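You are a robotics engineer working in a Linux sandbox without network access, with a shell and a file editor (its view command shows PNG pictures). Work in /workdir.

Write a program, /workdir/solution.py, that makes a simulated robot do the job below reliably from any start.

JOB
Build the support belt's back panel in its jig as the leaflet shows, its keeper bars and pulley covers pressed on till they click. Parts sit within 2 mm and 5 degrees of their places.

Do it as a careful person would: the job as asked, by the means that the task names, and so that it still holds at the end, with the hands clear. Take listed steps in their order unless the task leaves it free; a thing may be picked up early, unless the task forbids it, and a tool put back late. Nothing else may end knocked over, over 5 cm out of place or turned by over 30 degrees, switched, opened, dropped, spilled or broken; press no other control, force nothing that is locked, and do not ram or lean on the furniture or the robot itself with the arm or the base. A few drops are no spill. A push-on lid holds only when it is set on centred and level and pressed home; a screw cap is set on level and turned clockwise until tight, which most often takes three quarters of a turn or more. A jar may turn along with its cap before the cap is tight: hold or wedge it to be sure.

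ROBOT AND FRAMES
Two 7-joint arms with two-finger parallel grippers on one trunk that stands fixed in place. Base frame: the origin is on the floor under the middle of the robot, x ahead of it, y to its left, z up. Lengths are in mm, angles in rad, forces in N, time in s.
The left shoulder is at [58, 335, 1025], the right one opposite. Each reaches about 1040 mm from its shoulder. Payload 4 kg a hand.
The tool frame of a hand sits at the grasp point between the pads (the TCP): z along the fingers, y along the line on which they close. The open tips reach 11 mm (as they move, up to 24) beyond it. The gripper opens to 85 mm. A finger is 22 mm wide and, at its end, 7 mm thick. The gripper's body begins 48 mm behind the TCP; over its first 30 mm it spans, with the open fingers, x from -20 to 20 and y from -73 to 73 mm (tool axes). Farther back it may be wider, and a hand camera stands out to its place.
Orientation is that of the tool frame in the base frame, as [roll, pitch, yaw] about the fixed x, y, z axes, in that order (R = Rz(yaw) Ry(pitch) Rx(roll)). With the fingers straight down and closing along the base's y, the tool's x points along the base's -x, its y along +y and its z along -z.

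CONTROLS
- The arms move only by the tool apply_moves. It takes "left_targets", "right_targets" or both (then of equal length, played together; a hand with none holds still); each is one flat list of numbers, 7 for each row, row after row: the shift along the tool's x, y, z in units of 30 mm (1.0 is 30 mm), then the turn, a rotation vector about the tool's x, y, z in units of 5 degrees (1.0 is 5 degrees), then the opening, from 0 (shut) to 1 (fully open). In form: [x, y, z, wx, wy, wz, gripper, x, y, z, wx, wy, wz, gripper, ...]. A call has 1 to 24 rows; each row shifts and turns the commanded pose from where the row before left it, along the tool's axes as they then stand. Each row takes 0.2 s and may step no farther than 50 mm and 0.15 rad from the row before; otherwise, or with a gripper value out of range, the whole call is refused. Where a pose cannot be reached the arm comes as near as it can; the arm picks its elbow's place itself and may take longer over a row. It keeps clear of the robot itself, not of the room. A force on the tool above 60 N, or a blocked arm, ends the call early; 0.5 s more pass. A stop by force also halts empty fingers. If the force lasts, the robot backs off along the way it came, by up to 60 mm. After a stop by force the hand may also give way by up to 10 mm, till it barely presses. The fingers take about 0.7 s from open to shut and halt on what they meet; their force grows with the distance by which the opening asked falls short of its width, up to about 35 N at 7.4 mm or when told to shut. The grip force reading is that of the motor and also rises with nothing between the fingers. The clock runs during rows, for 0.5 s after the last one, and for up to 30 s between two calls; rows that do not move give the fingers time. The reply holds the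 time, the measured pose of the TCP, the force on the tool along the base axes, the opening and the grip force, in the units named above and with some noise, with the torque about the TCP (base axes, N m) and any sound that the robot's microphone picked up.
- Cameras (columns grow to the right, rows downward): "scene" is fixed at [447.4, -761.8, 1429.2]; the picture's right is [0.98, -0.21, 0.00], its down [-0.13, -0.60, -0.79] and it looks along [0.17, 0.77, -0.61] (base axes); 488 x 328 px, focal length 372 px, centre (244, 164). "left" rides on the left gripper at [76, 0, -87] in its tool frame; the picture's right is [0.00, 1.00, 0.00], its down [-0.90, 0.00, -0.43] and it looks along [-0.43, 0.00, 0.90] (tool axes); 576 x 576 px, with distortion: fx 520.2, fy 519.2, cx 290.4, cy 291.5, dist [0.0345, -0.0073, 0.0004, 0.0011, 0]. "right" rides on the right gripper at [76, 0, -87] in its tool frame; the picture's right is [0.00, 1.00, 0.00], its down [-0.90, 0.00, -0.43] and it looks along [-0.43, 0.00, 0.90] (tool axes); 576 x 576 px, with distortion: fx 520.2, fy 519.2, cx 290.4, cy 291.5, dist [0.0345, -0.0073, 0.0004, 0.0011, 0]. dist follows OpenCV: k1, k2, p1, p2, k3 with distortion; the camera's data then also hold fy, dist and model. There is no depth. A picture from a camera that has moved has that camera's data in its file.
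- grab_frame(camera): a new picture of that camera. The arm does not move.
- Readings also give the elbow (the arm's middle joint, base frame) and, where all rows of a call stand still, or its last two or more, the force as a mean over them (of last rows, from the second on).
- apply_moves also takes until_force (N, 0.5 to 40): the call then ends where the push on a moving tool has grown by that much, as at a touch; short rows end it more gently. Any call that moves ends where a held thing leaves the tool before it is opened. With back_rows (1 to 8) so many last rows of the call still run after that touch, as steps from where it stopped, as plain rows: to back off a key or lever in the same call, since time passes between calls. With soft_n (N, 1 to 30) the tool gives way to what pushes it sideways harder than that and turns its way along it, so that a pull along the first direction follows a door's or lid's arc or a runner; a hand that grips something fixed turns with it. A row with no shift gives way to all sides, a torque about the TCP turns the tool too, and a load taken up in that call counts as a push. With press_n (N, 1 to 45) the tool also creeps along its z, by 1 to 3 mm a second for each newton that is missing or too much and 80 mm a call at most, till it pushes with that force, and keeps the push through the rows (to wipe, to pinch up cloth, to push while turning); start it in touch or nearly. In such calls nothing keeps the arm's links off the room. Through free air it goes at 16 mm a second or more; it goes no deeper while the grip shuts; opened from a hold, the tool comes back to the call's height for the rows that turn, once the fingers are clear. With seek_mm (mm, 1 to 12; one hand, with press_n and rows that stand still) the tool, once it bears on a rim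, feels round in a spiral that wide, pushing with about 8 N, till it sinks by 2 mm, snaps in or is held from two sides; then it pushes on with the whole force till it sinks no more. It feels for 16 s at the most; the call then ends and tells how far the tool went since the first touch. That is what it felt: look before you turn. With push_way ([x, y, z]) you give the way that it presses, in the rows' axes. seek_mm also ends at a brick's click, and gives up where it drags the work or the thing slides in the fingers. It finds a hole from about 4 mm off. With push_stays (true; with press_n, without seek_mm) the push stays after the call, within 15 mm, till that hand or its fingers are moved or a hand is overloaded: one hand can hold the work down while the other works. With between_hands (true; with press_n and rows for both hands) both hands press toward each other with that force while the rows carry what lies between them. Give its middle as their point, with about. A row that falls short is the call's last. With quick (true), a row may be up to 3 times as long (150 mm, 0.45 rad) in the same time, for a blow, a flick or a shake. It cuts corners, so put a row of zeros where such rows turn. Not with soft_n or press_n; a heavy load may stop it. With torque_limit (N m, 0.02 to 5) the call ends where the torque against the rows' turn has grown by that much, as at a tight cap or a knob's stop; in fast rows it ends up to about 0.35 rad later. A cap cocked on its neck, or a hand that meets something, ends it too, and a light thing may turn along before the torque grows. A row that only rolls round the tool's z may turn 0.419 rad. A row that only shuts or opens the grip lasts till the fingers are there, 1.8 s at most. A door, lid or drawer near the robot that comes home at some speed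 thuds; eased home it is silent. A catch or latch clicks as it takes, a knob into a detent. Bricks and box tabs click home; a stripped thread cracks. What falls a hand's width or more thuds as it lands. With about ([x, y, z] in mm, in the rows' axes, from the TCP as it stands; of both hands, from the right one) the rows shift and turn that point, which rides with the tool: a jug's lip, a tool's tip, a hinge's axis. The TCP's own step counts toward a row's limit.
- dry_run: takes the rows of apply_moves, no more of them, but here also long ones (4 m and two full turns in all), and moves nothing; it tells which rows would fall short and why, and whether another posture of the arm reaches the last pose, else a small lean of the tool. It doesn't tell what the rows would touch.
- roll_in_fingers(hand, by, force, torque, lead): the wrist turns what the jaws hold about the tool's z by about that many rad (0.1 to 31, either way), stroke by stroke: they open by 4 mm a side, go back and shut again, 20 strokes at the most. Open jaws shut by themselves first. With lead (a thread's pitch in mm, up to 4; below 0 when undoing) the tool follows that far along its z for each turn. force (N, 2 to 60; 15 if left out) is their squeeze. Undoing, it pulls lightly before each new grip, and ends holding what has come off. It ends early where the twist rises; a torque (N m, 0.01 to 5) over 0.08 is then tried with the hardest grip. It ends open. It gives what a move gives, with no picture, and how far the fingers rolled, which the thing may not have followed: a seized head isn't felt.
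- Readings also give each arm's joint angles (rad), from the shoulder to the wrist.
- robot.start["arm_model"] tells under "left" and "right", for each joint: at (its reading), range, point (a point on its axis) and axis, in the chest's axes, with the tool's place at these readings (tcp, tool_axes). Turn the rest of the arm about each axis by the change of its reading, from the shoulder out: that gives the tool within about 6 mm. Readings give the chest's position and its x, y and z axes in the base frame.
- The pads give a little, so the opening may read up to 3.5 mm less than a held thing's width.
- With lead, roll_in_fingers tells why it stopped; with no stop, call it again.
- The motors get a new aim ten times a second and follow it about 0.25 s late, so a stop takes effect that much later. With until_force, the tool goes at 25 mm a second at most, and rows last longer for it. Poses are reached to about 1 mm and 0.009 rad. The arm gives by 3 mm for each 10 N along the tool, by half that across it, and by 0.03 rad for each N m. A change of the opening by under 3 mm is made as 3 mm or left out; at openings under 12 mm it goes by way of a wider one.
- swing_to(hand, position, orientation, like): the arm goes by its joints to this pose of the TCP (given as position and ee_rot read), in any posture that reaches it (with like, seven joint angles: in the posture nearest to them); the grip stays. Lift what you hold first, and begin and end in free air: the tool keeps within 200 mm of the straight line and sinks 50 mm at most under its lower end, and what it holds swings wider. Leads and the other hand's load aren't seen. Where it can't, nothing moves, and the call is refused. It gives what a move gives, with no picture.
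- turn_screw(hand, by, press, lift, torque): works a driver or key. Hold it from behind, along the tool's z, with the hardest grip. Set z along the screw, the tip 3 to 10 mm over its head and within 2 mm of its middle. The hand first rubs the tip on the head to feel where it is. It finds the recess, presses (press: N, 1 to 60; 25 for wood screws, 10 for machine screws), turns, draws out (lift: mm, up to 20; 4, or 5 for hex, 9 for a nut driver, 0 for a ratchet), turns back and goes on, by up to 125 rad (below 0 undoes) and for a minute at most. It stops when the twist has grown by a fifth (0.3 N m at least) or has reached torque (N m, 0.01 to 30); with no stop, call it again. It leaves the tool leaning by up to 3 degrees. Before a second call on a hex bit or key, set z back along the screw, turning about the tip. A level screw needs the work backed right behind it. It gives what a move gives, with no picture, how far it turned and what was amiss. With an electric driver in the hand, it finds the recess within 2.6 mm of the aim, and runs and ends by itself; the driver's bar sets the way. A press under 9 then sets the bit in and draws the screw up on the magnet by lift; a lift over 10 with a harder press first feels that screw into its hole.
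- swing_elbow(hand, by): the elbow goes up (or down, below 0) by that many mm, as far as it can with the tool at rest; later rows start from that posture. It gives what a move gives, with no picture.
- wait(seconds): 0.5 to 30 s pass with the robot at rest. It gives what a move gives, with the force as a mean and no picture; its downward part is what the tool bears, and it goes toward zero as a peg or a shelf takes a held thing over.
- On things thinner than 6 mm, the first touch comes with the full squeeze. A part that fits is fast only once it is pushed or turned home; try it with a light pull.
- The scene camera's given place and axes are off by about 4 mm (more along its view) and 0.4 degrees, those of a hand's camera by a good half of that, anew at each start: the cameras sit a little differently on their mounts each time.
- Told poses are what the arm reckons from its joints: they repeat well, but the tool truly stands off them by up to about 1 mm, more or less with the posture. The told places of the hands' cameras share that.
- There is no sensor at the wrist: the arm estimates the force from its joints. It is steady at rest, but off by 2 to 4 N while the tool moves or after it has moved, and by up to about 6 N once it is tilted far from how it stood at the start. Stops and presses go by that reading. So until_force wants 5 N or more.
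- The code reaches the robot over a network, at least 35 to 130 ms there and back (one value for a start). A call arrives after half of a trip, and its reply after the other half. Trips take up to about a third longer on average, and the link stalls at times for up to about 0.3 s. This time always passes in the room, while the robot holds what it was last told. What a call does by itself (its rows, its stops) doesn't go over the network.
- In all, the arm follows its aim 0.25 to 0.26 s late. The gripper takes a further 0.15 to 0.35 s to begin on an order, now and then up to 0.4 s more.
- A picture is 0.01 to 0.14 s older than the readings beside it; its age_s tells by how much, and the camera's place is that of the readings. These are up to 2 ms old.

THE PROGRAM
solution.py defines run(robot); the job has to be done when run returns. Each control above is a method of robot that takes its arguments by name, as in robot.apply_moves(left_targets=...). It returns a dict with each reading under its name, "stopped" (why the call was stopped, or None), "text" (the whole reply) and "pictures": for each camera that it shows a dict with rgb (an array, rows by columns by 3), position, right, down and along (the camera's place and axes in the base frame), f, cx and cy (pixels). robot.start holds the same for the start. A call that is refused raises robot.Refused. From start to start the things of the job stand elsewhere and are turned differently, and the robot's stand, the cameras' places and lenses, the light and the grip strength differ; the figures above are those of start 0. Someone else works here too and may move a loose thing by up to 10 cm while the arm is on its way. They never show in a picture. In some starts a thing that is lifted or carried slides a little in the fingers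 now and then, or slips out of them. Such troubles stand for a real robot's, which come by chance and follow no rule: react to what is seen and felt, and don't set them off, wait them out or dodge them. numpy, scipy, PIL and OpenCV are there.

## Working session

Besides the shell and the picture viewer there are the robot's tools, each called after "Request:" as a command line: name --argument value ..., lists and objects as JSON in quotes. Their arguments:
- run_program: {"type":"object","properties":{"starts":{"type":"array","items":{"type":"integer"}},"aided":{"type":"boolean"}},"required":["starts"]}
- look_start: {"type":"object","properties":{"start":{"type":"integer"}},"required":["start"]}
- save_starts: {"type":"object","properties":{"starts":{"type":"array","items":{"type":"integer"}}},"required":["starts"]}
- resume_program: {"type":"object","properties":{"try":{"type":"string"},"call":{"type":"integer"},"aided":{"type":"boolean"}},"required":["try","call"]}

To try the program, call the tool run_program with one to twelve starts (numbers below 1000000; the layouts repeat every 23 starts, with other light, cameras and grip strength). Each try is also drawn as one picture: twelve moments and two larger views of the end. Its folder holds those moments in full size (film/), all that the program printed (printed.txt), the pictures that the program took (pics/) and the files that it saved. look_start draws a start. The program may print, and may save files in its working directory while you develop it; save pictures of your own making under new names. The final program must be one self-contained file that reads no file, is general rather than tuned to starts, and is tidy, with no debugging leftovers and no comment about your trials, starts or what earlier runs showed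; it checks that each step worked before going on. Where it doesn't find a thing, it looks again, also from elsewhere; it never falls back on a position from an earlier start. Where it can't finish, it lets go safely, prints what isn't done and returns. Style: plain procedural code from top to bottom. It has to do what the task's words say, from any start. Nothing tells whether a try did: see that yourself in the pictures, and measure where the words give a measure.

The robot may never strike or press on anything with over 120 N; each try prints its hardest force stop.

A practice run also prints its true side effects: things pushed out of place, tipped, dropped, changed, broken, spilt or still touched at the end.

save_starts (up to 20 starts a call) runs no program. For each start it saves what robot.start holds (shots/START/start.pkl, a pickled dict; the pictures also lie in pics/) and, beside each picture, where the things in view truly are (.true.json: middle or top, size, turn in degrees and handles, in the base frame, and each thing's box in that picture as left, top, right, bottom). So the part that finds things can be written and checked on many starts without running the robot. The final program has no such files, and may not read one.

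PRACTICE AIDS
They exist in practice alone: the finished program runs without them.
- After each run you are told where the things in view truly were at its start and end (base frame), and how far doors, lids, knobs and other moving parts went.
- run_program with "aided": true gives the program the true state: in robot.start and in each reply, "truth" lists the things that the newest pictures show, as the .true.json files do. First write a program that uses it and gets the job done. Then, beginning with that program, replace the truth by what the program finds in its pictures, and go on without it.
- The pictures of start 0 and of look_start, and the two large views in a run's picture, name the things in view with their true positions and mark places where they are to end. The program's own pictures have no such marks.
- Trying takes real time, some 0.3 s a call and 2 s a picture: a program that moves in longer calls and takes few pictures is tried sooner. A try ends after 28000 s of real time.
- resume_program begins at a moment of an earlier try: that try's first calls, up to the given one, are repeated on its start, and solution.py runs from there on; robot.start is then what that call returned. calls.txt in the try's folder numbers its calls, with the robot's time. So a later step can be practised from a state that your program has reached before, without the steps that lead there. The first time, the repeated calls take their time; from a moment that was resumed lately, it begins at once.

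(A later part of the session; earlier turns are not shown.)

Request:
run_program --starts '[58,59,61,62,63,64,65,66,67,68]' --aided true

```text
start 58: the program ran to its end; ended at 105 s after 86 calls; force stops 0; side effects: none; picture: runs/009_start58/film.png
truly, at the start (base frame, mm): wide stay middle [616.0, 357.0, 755.0], turned 95.0 degrees; wide stay middle [643.0, 236.0, 755.0], turned -92.0 degrees; narrow stay middle [645.0, 290.0, 755.0], turned -92.0 degrees; narrow stay middle [641.0, 184.0, 755.0], turned -92.0 degrees; lace pulley middle [686.0, -239.0, 752.0], turned -167.0 degrees; lace pulley middle [551.0, -384.0, 752.0], turned 58.0 degrees; lace pulley middle [587.0, -302.0, 752.0], turned -101.0 degrees; lace pulley middle [656.0, -315.0, 752.0], turned 170.0 degrees; keeper bar middle [774.0, 358.0, 752.0], turned 92.0 degrees; pulley cover middle [754.0, -258.0, 752.0], turned 20.0 degrees; keeper bar middle [816.0, 259.0, 752.0], turned -92.0 degrees; pulley cover middle [778.0, -373.0, 752.0], turned 145.0 degrees
truly, at the end (base frame, mm): wide stay middle [616.0, 357.0, 755.0], turned 95.0 degrees; wide stay middle [643.0, 236.0, 755.0], turned -92.0 degrees; narrow stay middle [645.0, 290.0, 755.0], turned -92.0 degrees; narrow stay middle [641.0, 184.0, 755.0], turned -92.0 degrees; lace pulley middle [686.0, -239.0, 752.0], turned -167.0 degrees; lace pulley middle [551.0, -384.0, 752.0], turned 58.0 degrees; lace pulley middle [587.0, -302.0, 752.0], turned -101.0 degrees; lace pulley middle [656.0, -315.0, 752.0], turned 170.0 degrees; keeper bar middle [774.0, 358.0, 752.0], turned 92.0 degrees; pulley cover middle [754.0, -258.0, 752.0], turned 20.0 degrees; keeper bar middle [816.0, 259.0, 752.0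], turned -92.0 degrees; pulley cover middle [778.0, -373.0, 752.0], turned 145.0 degrees; pulley board middle [690.0, -330.0, 744.0], turned -90.0 degrees; stay board middle [699.0, 262.0, 744.0], turned -92.0 degrees

start 59: the program ran to its end; ended at 101 s after 86 calls; force stops 0; side effects: none; picture: runs/009_start59/film.png
truly, at the start (base frame, mm): wide stay middle [597.0, 356.0, 754.0], turned 60.0 degrees; wide stay middle [635.0, 227.0, 755.0], turned -90.0 degrees; narrow stay middle [632.0, 263.0, 755.0], turned -93.0 degrees; narrow stay middle [652.0, 143.0, 755.0], turned -96.0 degrees; lace pulley middle [544.0, -255.0, 752.0], turned 130.0 degrees; lace pulley middle [775.0, -317.0, 752.0], turned -37.0 degrees; lace pulley middle [581.0, -348.0, 752.0], turned 157.0 degrees; lace pulley middle [603.0, -237.0, 752.0], turned 9.0 degrees; keeper bar middle [755.0, 255.0, 752.0], turned -90.0 degrees; pulley cover middle [681.0, -366.0, 752.0], turned -129.0 degrees; keeper bar middle [845.0, 318.0, 752.0], turned -49.0 degrees; pulley cover middle [743.0, -236.0, 752.0], turned -95.0 degrees; stay board middle [690.0, 255.0, 744.0], turned -90.0 degrees; pulley board middle [667.0, -325.0, 744.0], turned -90.0 degrees; back shell middle [720.0, -45.0, 760.0], turned -90.0 degrees; panel jig middle [720.0, -45.0, 748.0], turned -90.0 degrees
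truly, at the end (base frame, mm): wide stay middle [597.0, 356.0, 754.0], turned 60.0 degrees; wide stay middle [635.0, 227.0, 755.0], turned -90.0 degrees; narrow stay middle [632.0, 263.0, 755.0], turned -93.0 degrees; narrow stay middle [652.0, 143.0, 755.0], turned -96.0 degrees; lace pulley middle [544.0, -255.0, 752.0], turned 130.0 degrees; lace pulley middle [775.0, -317.0, 752.0], turned -37.0 degrees; lace pulley middle [581.0, -348.0, 752.0], turned 157.0 degrees; lace pulley middle [603.0, -237.0, 752.0], turned 9.0 degrees; keeper bar middle [755.0, 255.0, 752.0], turned -90.0 degrees; pulley cover middle [681.0, -366.0, 752.0], turned -129.0 degrees; keeper bar middle [845.0, 318.0, 752.0], turned -49.0 degrees; pulley cover middle [743.0, -236.0, 752.0], turned -95.0 degrees; pulley board middle [667.0, -325.0, 744.0], turned -90.0 degrees; stay board middle [690.0, 255.0, 744.0], turned -90.0 degrees

start 61: the program ran to its end; ended at 107 s after 86 calls; force stops 0; side effects: none; picture: runs/009_start61/film.png
truly, at the start (base frame, mm): wide stay middle [638.0, 297.0, 755.0], turned -90.0 degrees; wide stay middle [637.0, 189.0, 755.0], turned -90.0 degrees; narrow stay middle [638.0, 243.0, 755.0], turned -90.0 degrees; narrow stay middle [651.0, 117.0, 755.0], turned 82.0 degrees; lace pulley middle [683.0, -416.0, 752.0], turned 48.0 degrees; lace pulley middle [609.0, -416.0, 752.0], turned 99.0 degrees; lace pulley middle [708.0, -319.0, 752.0], turned -75.0 degrees; lace pulley middle [600.0, -325.0, 752.0], turned -132.0 degrees; keeper bar middle [757.0, 216.0, 752.0], turned -90.0 degrees; pulley cover middle [785.0, -332.0, 752.0], turned 142.0 degrees; keeper bar middle [792.0, 286.0, 752.0], turned -91.0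 degrees; pulley cover middle [777.0, -434.0, 752.0], turned -83.0 degrees; pulley board middle [698.0, -402.0, 744.0], turned -83.0 degrees; stay board middle [692.0, 216.0, 744.0], turned -90.0 degrees; back shell middle [720.0, -95.0, 760.0], turned -90.0 degrees; panel jig middle [720.0, -95.0, 748.0], turned -90.0 degrees
truly, at the end (base frame, mm): wide stay middle [638.0, 297.0, 755.0], turned -90.0 degrees; wide stay middle [637.0, 189.0, 755.0], turned -90.0 degrees; narrow stay middle [638.0, 243.0, 755.0], turned -90.0 degrees; narrow stay middle [651.0, 117.0, 755.0], turned 82.0 degrees; lace pulley middle [683.0, -416.0, 752.0], turned 48.0 degrees; lace pulley middle [609.0, -416.0, 752.0], turned 99.0 degrees; lace pulley middle [708.0, -319.0, 752.0], turned -75.0 degrees; lace pulley middle [600.0, -325.0, 752.0], turned -132.0 degrees; keeper bar middle [757.0, 216.0, 752.0], turned -90.0 degrees; pulley cover middle [785.0, -332.0, 752.0], turned 142.0 degrees; keeper bar middle [792.0, 286.0, 752.0], turned -91.0 degrees; pulley cover middle [777.0, -434.0, 752.0], turned -83.0 degrees; pulley board middle [698.0, -402.0, 744.0], turned -83.0 degrees; stay board middle [692.0, 216.0, 744.0], turned -90.0 degrees

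start 62: the program ran to its end; ended at 101 s after 86 calls; force stops 0; side effects: none; picture: runs/009_start62/film.png
truly, at the start (base frame, mm): wide stay middle [635.0, 359.0, 755.0], turned -89.0 degrees; wide stay middle [638.0, 251.0, 755.0], turned -89.0 degrees; narrow stay middle [636.0, 305.0, 755.0], turned -89.0 degrees; narrow stay middle [656.0, 173.0, 755.0], turned -76.0 degrees; lace pulley middle [542.0, -225.0, 749.0], turned 3.0 degrees; lace pulley middle [600.0, -235.0, 752.0], turned 126.0 degrees; lace pulley middle [553.0, -352.0, 752.0], turned 51.0 degrees; lace pulley middle [685.0, -363.0, 752.0], turned 92.0 degrees; keeper bar middle [757.0, 282.0, 752.0], turned -89.0 degrees; pulley cover middle [802.0, -269.0, 752.0], turned -17.0 degrees; keeper bar middle [838.0, 352.0, 752.0], turned -83.0 degrees; pulley cover middle [747.0, -372.0, 752.0], turned 166.0 degrees; pulley board middle [690.0, -330.0, 744.0], turned -90.0 degrees; stay board middle [692.0, 280.0, 744.0], turned -89.0 degrees; back shell middle [720.0, -45.0, 760.0], turned -90.0 degrees; panel jig middle [720.0, -45.0, 748.0], turned -90.0 degrees
truly, at the end (base frame, mm): wide stay middle [635.0, 359.0, 755.0], turned -89.0 degrees; wide stay middle [638.0, 251.0, 755.0], turned -89.0 degrees; narrow stay middle [636.0, 305.0, 755.0], turned -89.0 degrees; narrow stay middle [656.0, 173.0, 755.0], turned -76.0 degrees; lace pulley middle [600.0, -235.0, 752.0], turned 126.0 degrees; lace pulley middle [553.0, -352.0, 752.0], turned 51.0 degrees; lace pulley middle [685.0, -363.0, 752.0], turned 92.0 degrees; keeper bar middle [757.0, 282.0, 752.0], turned -89.0 degrees; pulley cover middle [802.0, -269.0, 752.0], turned -17.0 degrees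; keeper bar middle [838.0, 352.0, 752.0], turned -83.0 degrees; pulley cover middle [747.0, -372.0, 752.0], turned 166.0 degrees; pulley board middle [690.0, -330.0, 744.0], turned -90.0 degrees; stay board middle [692.0, 280.0, 744.0], turned -89.0 degrees

start 63: the program ran to its end; ended at 102 s after 86 calls; force stops 0; side effects: none; picture: runs/009_start63/film.png
truly, at the start (base frame, mm): wide stay middle [659.0, 408.0, 755.0], turned 78.0 degrees; wide stay middle [635.0, 277.0, 755.0], turned -90.0 degrees; narrow stay middle [635.0, 331.0, 755.0], turned -90.0 degrees; narrow stay middle [635.0, 225.0, 755.0], turned -90.0 degrees; lace pulley middle [560.0, -321.0, 752.0], turned 149.0 degrees; lace pulley middle [593.0, -210.0, 752.0], turned -151.0 degrees; lace pulley middle [632.0, -314.0, 752.0], turned -39.0 degrees; lace pulley middle [788.0, -188.0, 752.0], turned -5.0 degrees; keeper bar middle [748.0, 277.0, 752.0], turned -81.0 degrees; pulley cover middle [678.0, -208.0, 752.0], turned 13.0 degrees; keeper bar middle [824.0, 400.0, 752.0], turned -107.0 degrees; pulley cover middle [763.0, -258.0, 752.0], turned 13.0 degrees; pulley board middle [690.0, -280.0, 744.0], turned -90.0 degrees; stay board middle [690.0, 305.0, 744.0], turned -90.0 degrees; back shell middle [720.0, 5.0, 760.0], turned -90.0 degrees; panel jig middle [720.0, 5.0, 748.0], turned -90.0 degrees
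truly, at the end (base frame, mm): wide stay middle [659.0, 408.0, 755.0], turned 78.0 degrees; wide stay middle [635.0, 277.0, 755.0], turned -90.0 degrees; narrow stay middle [635.0, 331.0, 755.0], turned -90.0 degrees; narrow stay middle [635.0, 225.0, 755.0], turned -90.0 degrees; lace pulley middle [560.0, -321.0, 752.0], turned 149.0 degrees; lace pulley middle [593.0, -210.0, 752.0], turned -151.0 degrees; lace pulley middle [632.0, -314.0, 752.0], turned -39.0 degrees; lace pulley middle [788.0, -188.0, 752.0], turned -5.0 degrees; keeper bar middle [748.0, 277.0, 752.0], turned -81.0 degrees; pulley cover middle [678.0, -208.0, 752.0], turned 13.0 degrees; keeper bar middle [824.0, 400.0, 752.0], turned -107.0 degrees; pulley cover middle [763.0, -258.0, 752.0], turned 13.0 degrees; stay board middle [690.0, 305.0, 744.0], turned -90.0 degrees; pulley board middle [690.0, -280.0, 744.0], turned -90.0 degrees

start 64: the program ran to its end; ended at 109 s after 86 calls; force stops 0; side effects: none; picture: runs/009_start64/film.png
truly, at the start (base frame, mm): wide stay middle [621.0, 296.0, 755.0], turned -86.0 degrees; wide stay middle [628.0, 188.0, 755.0], turned -86.0 degrees; narrow stay middle [624.0, 242.0, 755.0], turned -86.0 degrees; narrow stay middle [642.0, 150.0, 755.0], turned 88.0 degrees; lace pulley middle [794.0, -305.0, 752.0], turned 87.0 degrees; lace pulley middle [552.0, -359.0, 752.0], turned 38.0 degrees; lace pulley middle [814.0, -379.0, 752.0], turned -29.0 degrees; lace pulley middle [643.0, -304.0, 752.0], turned 180.0 degrees; keeper bar middle [746.0, 224.0, 752.0], turned -86.0 degrees; pulley cover middle [588.0, -423.0, 752.0], turned 61.0 degrees; keeper bar middle [798.0, 228.0, 752.0], turned -86.0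 degrees; pulley cover middle [723.0, -321.0, 752.0], turned -15.0 degrees; pulley board middle [690.0, -394.0, 744.0], turned -91.0 degrees; back shell middle [720.0, -95.0, 760.0], turned -90.0 degrees; panel jig middle [720.0, -95.0, 748.0], turned -90.0 degrees; stay board middle [681.0, 220.0, 744.0], turned -86.0 degrees
truly, at the end (base frame, mm): wide stay middle [621.0, 296.0, 755.0], turned -86.0 degrees; wide stay middle [628.0, 188.0, 755.0], turned -86.0 degrees; narrow stay middle [624.0, 242.0, 755.0], turned -86.0 degrees; narrow stay middle [642.0, 150.0, 755.0], turned 88.0 degrees; lace pulley middle [794.0, -305.0, 752.0], turned 87.0 degrees; lace pulley middle [552.0, -359.0, 752.0], turned 38.0 degrees; lace pulley middle [814.0, -379.0, 752.0], turned -29.0 degrees; lace pulley middle [643.0, -304.0, 752.0], turned 180.0 degrees; keeper bar middle [746.0, 224.0, 752.0], turned -86.0 degrees; pulley cover middle [588.0, -423.0, 752.0], turned 61.0 degrees; keeper bar middle [798.0, 228.0, 752.0], turned -86.0 degrees; pulley cover middle [723.0, -321.0, 752.0], turned -15.0 degrees; pulley board middle [690.0, -394.0, 744.0], turned -91.0 degrees; stay board middle [681.0, 220.0, 744.0], turned -86.0 degrees

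start 65: the program ran to its end; ended at 99 s after 86 calls; force stops 0; side effects: none; picture: runs/009_start65/film.png
truly, at the start (base frame, mm): wide stay middle [651.0, 340.0, 755.0], turned -92.0 degrees; wide stay middle [648.0, 232.0, 755.0], turned -92.0 degrees; narrow stay middle [650.0, 286.0, 755.0], turned -92.0 degrees; narrow stay middle [665.0, 157.0, 755.0], turned -106.0 degrees; lace pulley middle [606.0, -345.0, 752.0], turned 126.0 degrees; lace pulley middle [755.0, -230.0, 752.0], turned 7.0 degrees; lace pulley middle [714.0, -279.0, 752.0], turned 133.0 degrees; lace pulley middle [612.0, -258.0, 752.0], turned 114.0 degrees; keeper bar middle [769.0, 257.0, 752.0], turned -92.0 degrees; pulley cover middle [540.0, -265.0, 751.0], turned -31.0 degrees; keeper bar middle [821.0, 256.0, 752.0], turned -92.0 degrees; pulley cover middle [717.0, -358.0, 752.0], turned -165.0 degrees; stay board middle [704.0, 259.0, 744.0], turned -92.0 degrees; pulley board middle [681.0, -325.0, 744.0], turned -92.0 degrees; back shell middle [720.0, -45.0, 760.0], turned -90.0 degrees; panel jig middle [720.0, -45.0, 748.0], turned -90.0 degrees
truly, at the end (base frame, mm): wide stay middle [651.0, 340.0, 755.0], turned -92.0 degrees; wide stay middle [648.0, 232.0, 755.0], turned -92.0 degrees; narrow stay middle [650.0, 286.0, 755.0], turned -92.0 degrees; narrow stay middle [665.0, 157.0, 755.0], turned -106.0 degrees; lace pulley middle [606.0, -345.0, 752.0], turned 126.0 degrees; lace pulley middle [755.0, -230.0, 752.0], turned 7.0 degrees; lace pulley middle [714.0, -279.0, 752.0], turned 133.0 degrees; lace pulley middle [612.0, -258.0, 752.0], turned 114.0 degrees; keeper bar middle [769.0, 257.0, 752.0], turned -92.0 degrees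; pulley cover middle [540.0, -265.0, 751.0], turned -31.0 degrees; keeper bar middle [821.0, 256.0, 752.0], turned -92.0 degrees; pulley cover middle [717.0, -358.0, 752.0], turned -165.0 degrees; pulley board middle [681.0, -325.0, 744.0], turned -92.0 degrees; stay board middle [704.0, 259.0, 744.0], turned -92.0 degrees

start 66: the program ran to its end; ended at 98 s after 86 calls; force stops 0; side effects: none; picture: runs/009_start66/film.png
truly, at the start (base frame, mm): wide stay middle [618.0, 439.0, 755.0], turned -89.0 degrees; wide stay middle [619.0, 331.0, 755.0], turned -89.0 degrees; narrow stay middle [619.0, 385.0, 755.0], turned -89.0 degrees; narrow stay middle [620.0, 279.0, 755.0], turned -89.0 degrees; lace pulley middle [667.0, -157.0, 752.0], turned 171.0 degrees; lace pulley middle [544.0, -165.0, 744.0], turned 44.0 degrees; lace pulley middle [581.0, -117.0, 744.0], turned 79.0 degrees; lace pulley middle [745.0, -156.0, 752.0], turned -85.0 degrees; keeper bar middle [739.0, 360.0, 752.0], turned -89.0 degrees; pulley cover middle [608.0, -280.0, 752.0], turned -144.0 degrees; keeper bar middle [824.0, 417.0, 752.0], turned -119.0 degrees; pulley cover middle [733.0, -275.0, 752.0], turned -133.0 degrees; stay board middle [674.0, 360.0, 744.0], turned -89.0 degrees; pulley board middle [702.0, -246.0, 744.0], turned -87.0 degrees
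truly, at the end (base frame, mm): wide stay middle [618.0, 439.0, 755.0], turned -89.0 degrees; wide stay middle [619.0, 331.0, 755.0], turned -89.0 degrees; narrow stay middle [619.0, 385.0, 755.0], turned -89.0 degrees; narrow stay middle [620.0, 279.0, 755.0], turned -89.0 degrees; lace pulley middle [667.0, -157.0, 752.0], turned 171.0 degrees; lace pulley middle [745.0, -156.0, 752.0], turned -85.0 degrees; keeper bar middle [739.0, 360.0, 752.0], turned -89.0 degrees; pulley cover middle [608.0, -280.0, 752.0], turned -144.0 degrees; keeper bar middle [824.0, 417.0, 752.0], turned -119.0 degrees; pulley cover middle [733.0, -275.0, 752.0], turned -133.0 degrees; stay board middle [674.0, 360.0, 744.0], turned -89.0 degrees; pulley board middle [702.0, -246.0, 744.0], turned -87.0 degrees

start 67: the program ran to its end; ended at 105 s after 86 calls; force stops 0; side effects: none; picture: runs/009_start67/film.png
truly, at the start (base frame, mm): wide stay middle [635.0, 385.0, 755.0], turned -90.0 degrees; wide stay middle [635.0, 277.0, 755.0], turned -90.0 degrees; narrow stay middle [635.0, 331.0, 755.0], turned -90.0 degrees; narrow stay middle [606.0, 200.0, 755.0], turned -104.0 degrees; lace pulley middle [811.0, -196.0, 752.0], turned -149.0 degrees; lace pulley middle [610.0, -273.0, 752.0], turned -13.0 degrees; lace pulley middle [726.0, -188.0, 752.0], turned 159.0 degrees; lace pulley middle [573.0, -326.0, 752.0], turned -126.0 degrees; keeper bar middle [779.0, 215.0, 752.0], turned 168.0 degrees; pulley cover middle [547.0, -219.0, 752.0], turned 99.0 degrees; keeper bar middle [723.0, 425.0, 750.0], turned -178.0 degrees; pulley cover middle [819.0, -319.0, 752.0], turned 154.0 degrees; pulley board middle [690.0, -280.0, 744.0],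 turned -90.0 degrees; back shell middle [720.0, 5.0, 760.0], turned -90.0 degrees; panel jig middle [720.0, 5.0, 748.0], turned -90.0 degrees; stay board middle [690.0, 305.0, 744.0], turned -90.0 degrees
truly, at the end (base frame, mm): wide stay middle [635.0, 385.0, 755.0], turned -90.0 degrees; wide stay middle [635.0, 277.0, 755.0], turned -90.0 degrees; narrow stay middle [635.0, 331.0, 755.0], turned -90.0 degrees; narrow stay middle [606.0, 200.0, 755.0], turned -104.0 degrees; lace pulley middle [811.0, -196.0, 752.0], turned -149.0 degrees; lace pulley middle [610.0, -273.0, 752.0], turned -13.0 degrees; lace pulley middle [726.0, -188.0, 752.0], turned 159.0 degrees; lace pulley middle [573.0, -326.0, 752.0], turned -126.0 degrees; keeper bar middle [779.0, 215.0, 752.0], turned 168.0 degrees; keeper bar middle [723.0, 425.0, 750.0], turned -178.0 degrees; pulley cover middle [819.0, -319.0, 752.0], turned 154.0 degrees; stay board middle [690.0, 305.0, 744.0], turned -90.0 degrees; pulley board middle [690.0, -280.0, 744.0], turned -90.0 degrees

start 68: the program ran to its end; ended at 104 s after 86 calls; force stops 0; side effects: none; picture: runs/009_start68/film.png
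truly, at the start (base frame, mm): wide stay middle [653.0, 284.0, 755.0], turned -63.0 degrees; wide stay middle [596.0, 159.0, 755.0], turned 85.0 degrees; narrow stay middle [629.0, 219.0, 755.0], turned -91.0 degrees; narrow stay middle [627.0, 113.0, 755.0], turned -91.0 degrees; lace pulley middle [804.0, -426.0, 752.0], turned 177.0 degrees; lace pulley middle [576.0, -406.0, 752.0], turned 176.0 degrees; lace pulley middle [585.0, -321.0, 752.0], turned 39.0 degrees; lace pulley middle [634.0, -335.0, 752.0], turned -31.0 degrees; keeper bar middle [748.0, 191.0, 752.0], turned -91.0 degrees; pulley cover middle [776.0, -322.0, 752.0], turned -132.0 degrees; keeper bar middle [813.0, 271.0, 752.0], turned -102.0 degrees; pulley cover middle [732.0, -432.0, 752.0], turned 10.0 degrees; stay board middle [683.0, 192.0, 744.0], turned -91.0 degrees; back shell middle [720.0, -95.0, 760.0], turned -90.0 degrees; pulley board middle [676.0, -406.0, 744.0], turned -83.0 degrees; panel jig middle [720.0, -95.0, 748.0], turned -90.0 degrees
truly, at the end (base frame, mm): wide stay middle [653.0, 284.0, 755.0], turned -63.0 degrees; wide stay middle [596.0, 159.0, 755.0], turned 85.0 degrees; narrow stay middle [629.0, 219.0, 755.0], turned -91.0 degrees; lace pulley middle [804.0, -426.0, 752.0], turned 177.0 degrees; lace pulley middle [576.0, -406.0, 752.0], turned 176.0 degrees; lace pulley middle [585.0, -321.0, 752.0], turned 39.0 degrees; lace pulley middle [634.0, -335.0, 752.0], turned -31.0 degrees; keeper bar middle [748.0, 191.0, 752.0], turned -91.0 degrees; pulley cover middle [776.0, -322.0, 752.0], turned -132.0 degrees; keeper bar middle [813.0, 271.0, 752.0], turned -102.0 degrees; pulley cover middle [732.0, -432.0, 752.0], turned 10.0 degrees;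 pulley board middle [676.0, -406.0, 744.0], turned -83.0 degrees; stay board middle [683.0, 192.0, 744.0], turned -91.0 degrees
```

```bash
cd /workdir; mkdir -p data; for d in runs/00[789]_start*; do n=${d##*start}; cp $d/meta.pkl data/$n.pkl; done; python3 -c "
import pickle,glob,cv2,numpy as np
A=[]
for n in range(46,69):
    M,st=pickle.load(open(f'data/{n}.pkl','rb'))
    T={}
    for m in M:
        for k in m['truth']:
            if k['name'] in('leaflet','panel jig'): T[k['name']]=k
    l=T.get('leaflet',{})
    print(n,T['panel jig']['centre'],l.get('centre'),l.get('yaw'),l.get('size'),len(M))
    for m in M:
        if m['tag']=='survey0': A.append(cv2.resize(cv2.imdecode(m['pic']['png'],1),(240,240),interpolation=cv2.INTER_AREA))
A+=[A[0]*0]*2
cv2.imwrite('pics/a.png',np.vstack([np.hstack(A[i:i+8]) for i in range(0,48,8)])[...,::-1])
"
```

```text
46 [720.0, 5.0, 748.0] [964.0, 12.0, 873.0] -90.0 [420.0, 193.0, 265.0] 40
47 [770.0, 5.0, 748.0] [1018.0, 60.0, 873.0] -90.0 [420.0, 193.0, 265.0] 40
48 [720.0, -95.0, 748.0] [959.0, -136.0, 873.0] -84.0 [420.0, 193.0, 265.0] 40
49 [720.0, -45.0, 748.0] [979.0, -74.0, 873.0] -87.0 [420.0, 193.0, 265.0] 40
50 [720.0, -45.0, 748.0] [964.0, -67.0, 873.0] -85.0 [420.0, 193.0, 265.0] 40
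51 [720.0, 55.0, 748.0] [990.0, 19.0, 873.0] -85.0 [420.0, 193.0, 265.0] 40
52 [720.0, -95.0, 748.0] [988.0, -140.0, 873.0] -94.0 [420.0, 193.0, 265.0] 40
53 [720.0, -45.0, 748.0] [989.0, -68.0, 873.0] -91.0 [420.0, 193.0, 265.0] 40
54 [720.0, -95.0, 748.0] [962.0, -70.0, 873.0] -91.0 [420.0, 193.0, 265.0] 40
55 [720.0, 55.0, 748.0] [977.0, 23.0, 873.0] -85.0 [420.0, 193.0, 265.0] 40
56 [720.0, 55.0, 748.0] [977.0, 25.0, 873.0] -91.0 [420.0, 193.0, 265.0] 40
57 [720.0, 55.0, 748.0] [969.0, -19.0, 873.0] -86.0 [420.0, 193.0, 265.0] 40
58 [720.0, -45.0, 748.0] [987.0, -117.0, 873.0] -81.0 [420.0, 193.0, 265.0] 40
59 [720.0, -45.0, 748.0] [965.0, -4.0, 873.0] -93.0 [420.0, 193.0, 265.0] 40
60 [720.0, -95.0, 748.0] [965.0, -149.0, 873.0] -94.0 [420.0, 193.0, 265.0] 40
61 [720.0, -95.0, 748.0] [979.0, -122.0, 873.0] -92.0 [420.0, 193.0, 265.0] 40
62 [720.0, -45.0, 748.0] [982.0, -106.0, 873.0] -85.0 [420.0, 193.0, 265.0] 40
63 [720.0, 5.0, 748.0] [978.0, -17.0, 873.0] -84.0 [420.0, 193.0, 265.0] 40
64 [720.0, -95.0, 748.0] [961.0, -55.0, 873.0] -90.0 [420.0, 193.0, 265.0] 40
65 [720.0, -45.0, 748.0] [975.0, -88.0, 873.0] -90.0 [420.0, 193.0, 265.0] 40
66 [720.0, 55.0, 748.0] [980.0, 97.0, 873.0] -86.0 [420.0, 193.0, 265.0] 40
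67 [720.0, 5.0, 748.0] [987.0, -41.0, 873.0] -94.0 [420.0, 193.0, 265.0] 40
68 [720.0, -95.0, 748.0] [971.0, -108.0, 873.0] -97.0 [420.0, 193.0, 265.0] 40
```

View /workdir/pics/a.png

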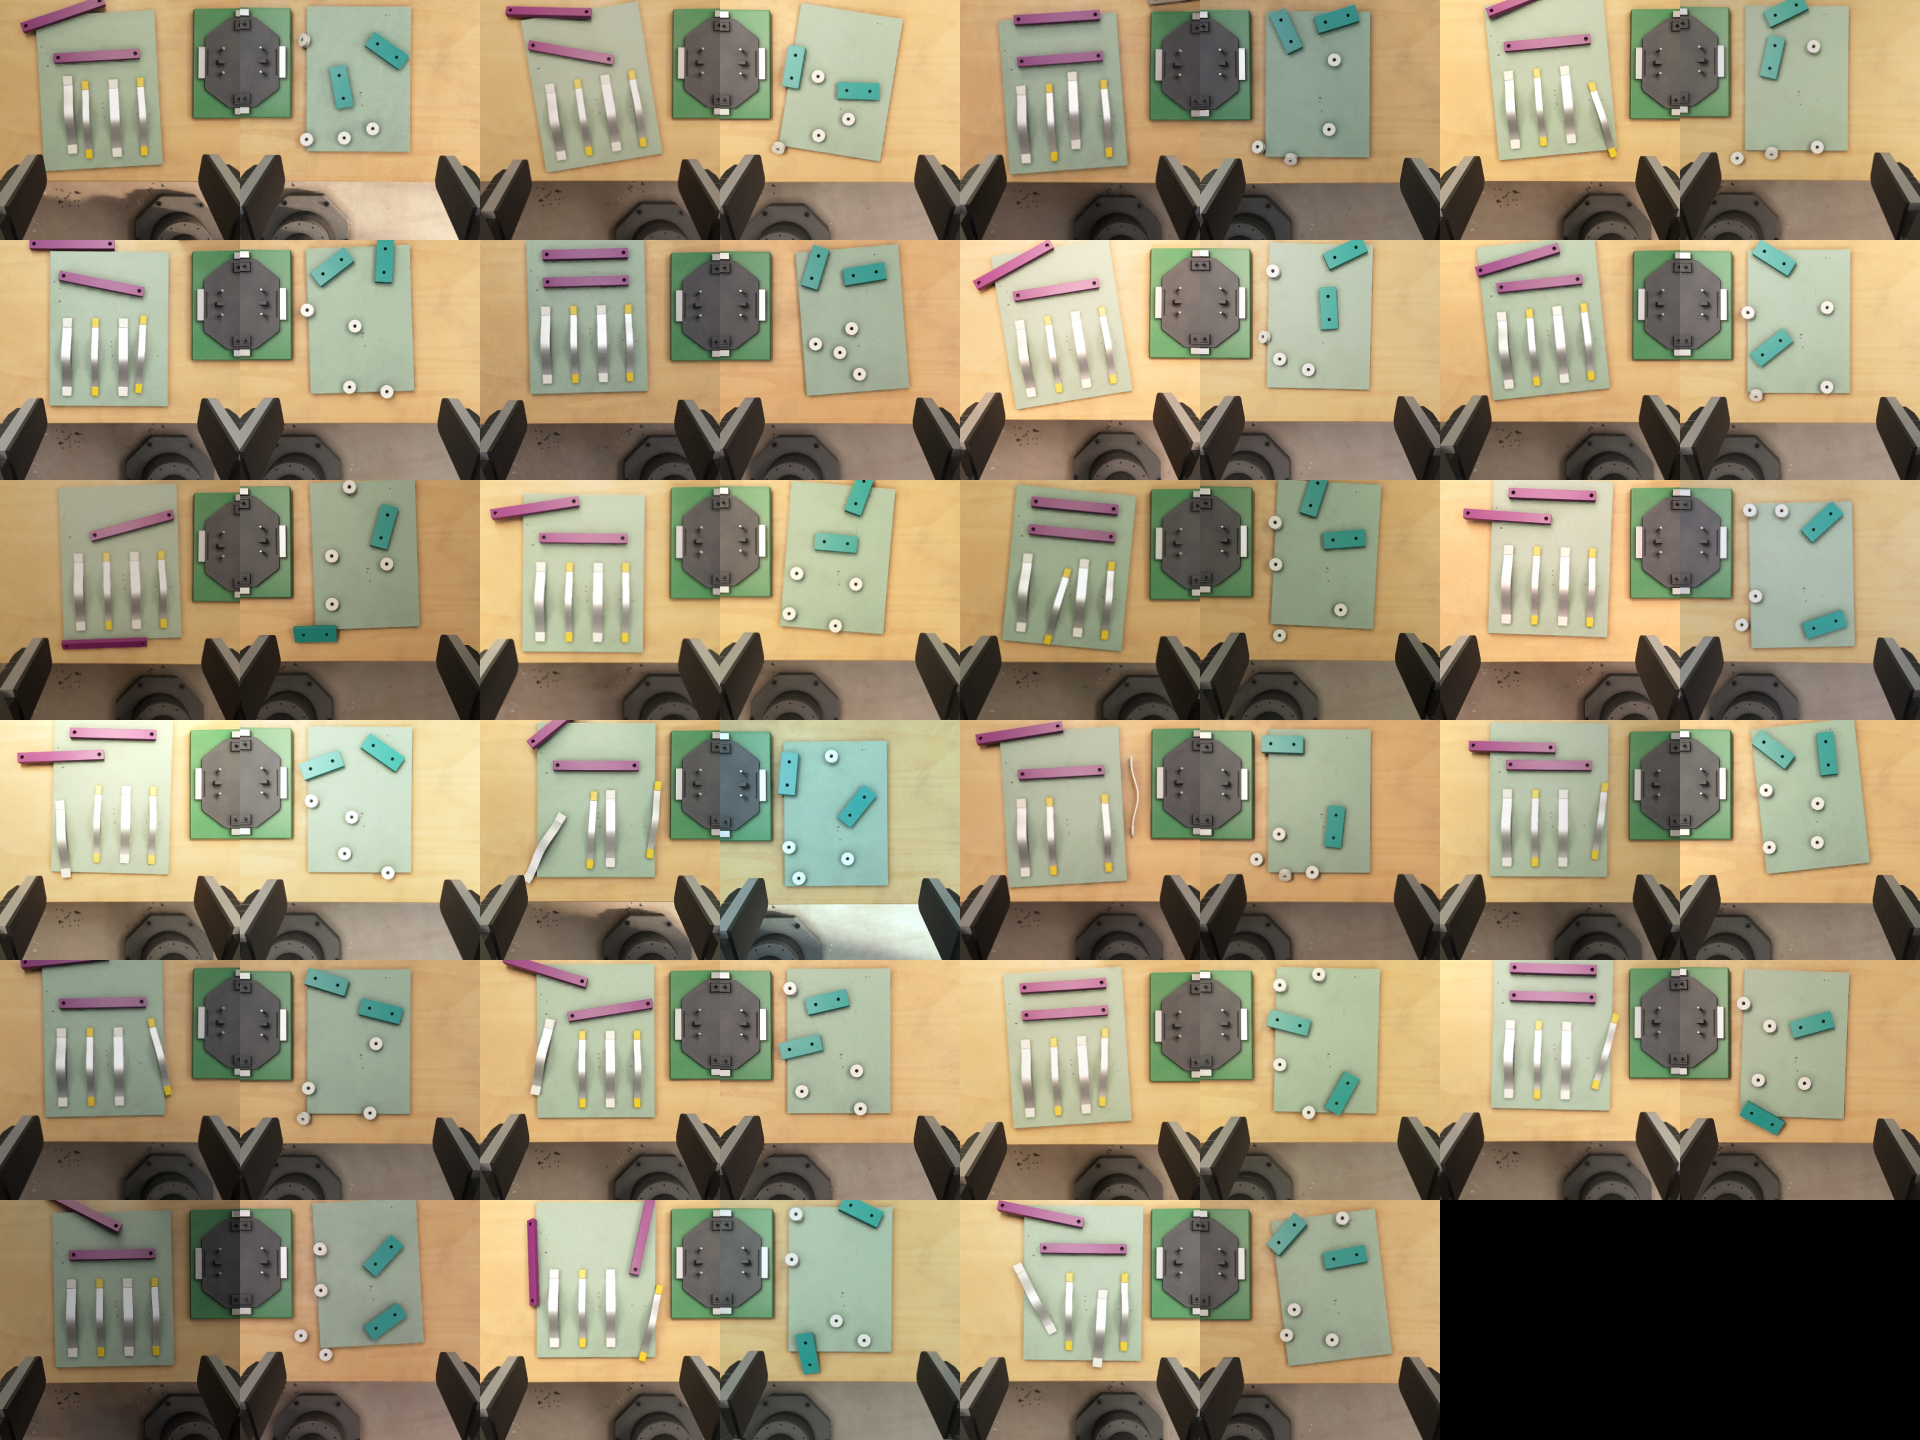

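```bash
cd /workdir; ls; ls src dev data runs shots | head -150; cat src/a_core.py
```

```text
data
dev
pics
runs
shots
solution.py
src
start0
data:
46.pkl
47.pkl
48.pkl
49.pkl
50.pkl
51.pkl
52.pkl
53.pkl
54.pkl
55.pkl
56.pkl
57.pkl
58.pkl
59.pkl
60.pkl
61.pkl
62.pkl
63.pkl
64.pkl
65.pkl
66.pkl
67.pkl
68.pkl

dev:
ba.py
base.py
cal_left.pkl
cal_right.pkl
lib.py
m1.py
m2.py
m3.py
m4.py
q.py
q2.py
q3.py
sheet.py

runs:
002_start1
004_start0
005_start0
006_start0
007_start47
007_start60
008_start46
008_start48
008_start49
008_start50
008_start51
008_start52
008_start53
008_start54
008_start55
008_start56
008_start57
009_start58
009_start59
009_start61
009_start62
009_start63
009_start64
009_start65
009_start66
009_start67
009_start68

shots:
0
1
10
11
12
13
14
15
16
17
18
19
2
20
21
22
23
24
25
3
4
5
6
7
8
9

src:
a_core.py
"""Builds the support belt's back panel in its jig: stays, keeper bars, pulleys, covers.

Lengths are in mm. Poses are 4x4 matrices in the base frame. A part's frame has its origin in the
middle of its underside, x along the part and z up. The jig's frame has its origin in the middle of
its underside, y along its long side and x away from the robot.
"""
import cv2
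import numpy as np
from scipy.spatial.transform import Rotation

# ---------------------------------------------------------------- the robot

SHOULDER = {"left": np.array([60.0, 330.0, 1025.0]), "right": np.array([60.0, -330.0, 1025.0])}
SIDE = {"left": 1.0, "right": -1.0}
WRIST_TO_TCP = 309.5
REACH = 727.0                      # from the shoulder to the wrist
FULL_GAP = 85.2
PAD_HALF_WIDTH = 11.0
PAD_THICKNESS = 7.0
CAMERA_LEAN = 25.5                 # with the tool leaning by so much, its camera looks straight down
FINGERS_DOWN = np.diag([-1.0, 1.0, -1.0])
UP = np.array([0.0, 0.0, 1.0])

state = {}                         # what is known of the arms and of the bench


class Setback(Exception):
    """A step did not work out; it may be tried again."""


# ---------------------------------------------------------------- geometry

def pose(position=(0, 0, 0), rotation=None):
    matrix = np.eye(4)
    matrix[:3, 3] = position
    if rotation is not None:
        matrix[:3, :3] = rotation
    return matrix


def turn(axis, degrees):
    return Rotation.from_euler(axis, degrees, degrees=True).as_matrix()


def spin(vector):
    return cv2.Rodrigues(np.asarray(vector, float))[0]


def spin_vector(rotation):
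    return Rotation.from_matrix(rotation).as_rotvec()


def inverse(frame):
    return pose(-frame[:3, :3].T @ frame[:3, 3], frame[:3, :3].T)


def apply(frame, points):
    return np.asarray(points, float) @ frame[:3, :3].T + frame[:3, 3]


def shifted(frame, by):
    return pose(frame[:3, 3] + by, frame[:3, :3])


def unit(vectors):
    return vectors / np.maximum(np.linalg.norm(vectors, axis=-1, keepdims=True), 1e-9)


def bearing(vector):
    return np.degrees(np.arctan2(vector[1], vector[0]))


def wrapped(degrees, period=360.0):
    return (degrees + period / 2) % period - period / 2


def tilt(frame):
    return np.degrees(np.arccos(np.clip(frame[2, 2], -1, 1)))


def swing(start, end):
    """The shortest turn from one direction to another, as a rotation vector."""
    axis = np.cross(start, end)
    return unit(axis) * np.arctan2(np.linalg.norm(axis), start @ end)


def box_corners(x, y, z):
    return np.array([(a, b, c) for a in x for b in y for c in z], float)


def leaning(heading, lean, roll=0.0):
    """Tool axes with the camera toward `heading` and the fingers leaning that way, camera on top."""
    return turn("z", heading + 180) @ turn("y", lean) @ turn("x", roll) @ FINGERS_DOWN


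def finger_length(gap):
    """How far the finger tips reach beyond the TCP; they swing on links of 57 mm."""
    return np.sqrt(57.0 ** 2 - (gap / 2 - 5.9) ** 2) - 32.8


def wrist(tool):
    return tool[:3, 3] - WRIST_TO_TCP * tool[:3, 2]


def outward(hand, point):
    return bearing(point - SHOULDER[hand])


def swing_and_heading(hand, tool):
    """The tool's lean as a rotation vector, and its heading within the wrist's range."""
    lean = swing(-UP, tool[:3, 2])
    ahead = outward(hand, wrist(tool))
    return lean, ahead + wrapped(bearing(spin(-lean) @ tool[:3, 0]) - ahead)


def reachable(hand, tool, spare=0.0):
    distance = np.linalg.norm(wrist(tool) - SHOULDER[hand])
    twist = swing_and_heading(hand, tool)[1] - outward(hand, wrist(tool))
    return 300 < distance < REACH - spare and abs(twist) < 145


# ---------------------------------------------------------------- moving

def note(reply):
    """Keeps the readings of a reply."""
    for hand in SIDE:
        arm = state[hand]
        axes = Rotation.from_euler("xyz", reply[hand + "_ee_rot"]).as_matrix()
        arm["tool"] = pose(reply[hand + "_position"], axes)
        arm["gap"] = reply[hand + "_finger_gap"]
        arm["force"] = np.array(reply[hand + "_force"])
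        arm["last_joint"] = np.degrees(reply[hand + "_joint angles"][6])


def wake(robot):
    state.clear()
    state.update(robot=robot, left={}, right={})
    note(robot.start)
    for hand in SIDE:
        arm = state[hand]
        arm.update(aim=arm["tool"].copy(), opening=FULL_GAP, mount_error=np.eye(4), held=None)
        arm["mount"] = inverse(arm["tool"]) @ told_camera(robot.start["pictures"][hand])


def path_poses(hand, goals, step):
    """Poses along straight legs through the goals, turning the way that the wrist's range allows."""
    arm = state[hand]
    lean, heading = swing_and_heading(hand, arm["aim"])
    by_joint = outward(hand, wrist(arm["aim"])) - SIDE[hand] * arm["last_joint"]
    if abs(arm["last_joint"]) > 120:
        heading = by_joint + wrapped(heading - by_joint)
    start = np.r_[arm["aim"][:3, 3], lean, heading]
    poses = []
    for goal in goals:
        lean, heading = swing_and_heading(hand, goal)
        end = np.r_[goal[:3, 3], lean, heading]
        change = end - start
        angle = np.linalg.norm(change[3:6]) + abs(np.radians(change[6]))
        count = int(np.ceil(max(np.linalg.norm(change[:3]) / step, angle / 0.14, 1)))
        for share in np.arange(1, count + 1) / count:
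            now = start + change * share
            poses.append(pose(now[:3], spin(now[3:6]) @ leaning(now[6], 0)))
        start = end
    return poses


def move(hand, *goals, gap=None, step=40.0, rest=1, **options):
    """Moves the tool through the goals, or only its fingers; returns the reply."""
    arm = state[hand]
    if gap is not None:
        arm["opening"] = float(np.clip(gap, 0, FULL_GAP))
    poses = path_poses(hand, goals, step)
    poses += [poses[-1] if poses else arm["aim"]] * rest
    distance = np.linalg.norm(poses[-1][:3, 3] - arm["aim"][:3, 3])
    for first in range(0, len(poses), 24):
        rows = []
        for target in poses[first:first + 24]:
            change = inverse(arm["aim"]) @ target
            rows += [*change[:3, 3] / 30, *np.degrees(spin_vector(change[:3, :3])) / 5, arm["opening"] / FULL_GAP]
            arm["aim"] = target
        reply = state["robot"].apply_moves(**{hand + "_targets": [float(v) for v in rows]}, **options)
        note(reply)
        if reply["stopped"]:
            break
    follow_readings(hand, 1.0 if reply["stopped"] else min(0.25 + distance / 150, 0.8))
    return reply


def follow_readings(hand, share):
    """Draws the remembered commanded pose toward the measured one, which scatters about it."""
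    arm = state[hand]
    shift = arm["tool"][:3, 3] - arm["aim"][:3, 3]
    twist = spin_vector(arm["tool"][:3, :3] @ arm["aim"][:3, :3].T)
    lost = np.linalg.norm(twist) > 0.03
    if lost or np.linalg.norm(shift) > 4:
        share = 1.0
    arm["aim"] = pose(arm["aim"][:3, 3] + share * shift, spin(twist * (1.0 if lost else 0.15)) @ arm["aim"][:3, :3])


def told_camera(picture):
    axes = np.stack([picture["right"], picture["down"], picture["along"]], axis=1)
    return pose(picture["position"], Rotation.from_matrix(axes).as_matrix())


def viewpoint(hand, target, distance, heading=None, lean=CAMERA_LEAN):
    """The tool pose whose camera looks at the target; it leans further where that is out of reach."""
    mount = state[hand]["mount"]
    heading = outward(hand, target) if heading is None else heading
    for more in np.arange(0, 31, 3):
        axes = leaning(heading, lean + more)
        tool = pose(target - axes @ (mount[:3, 3] + distance * mount[:3, 2]), axes)
        if reachable(hand, tool):
            break
    return tool
```

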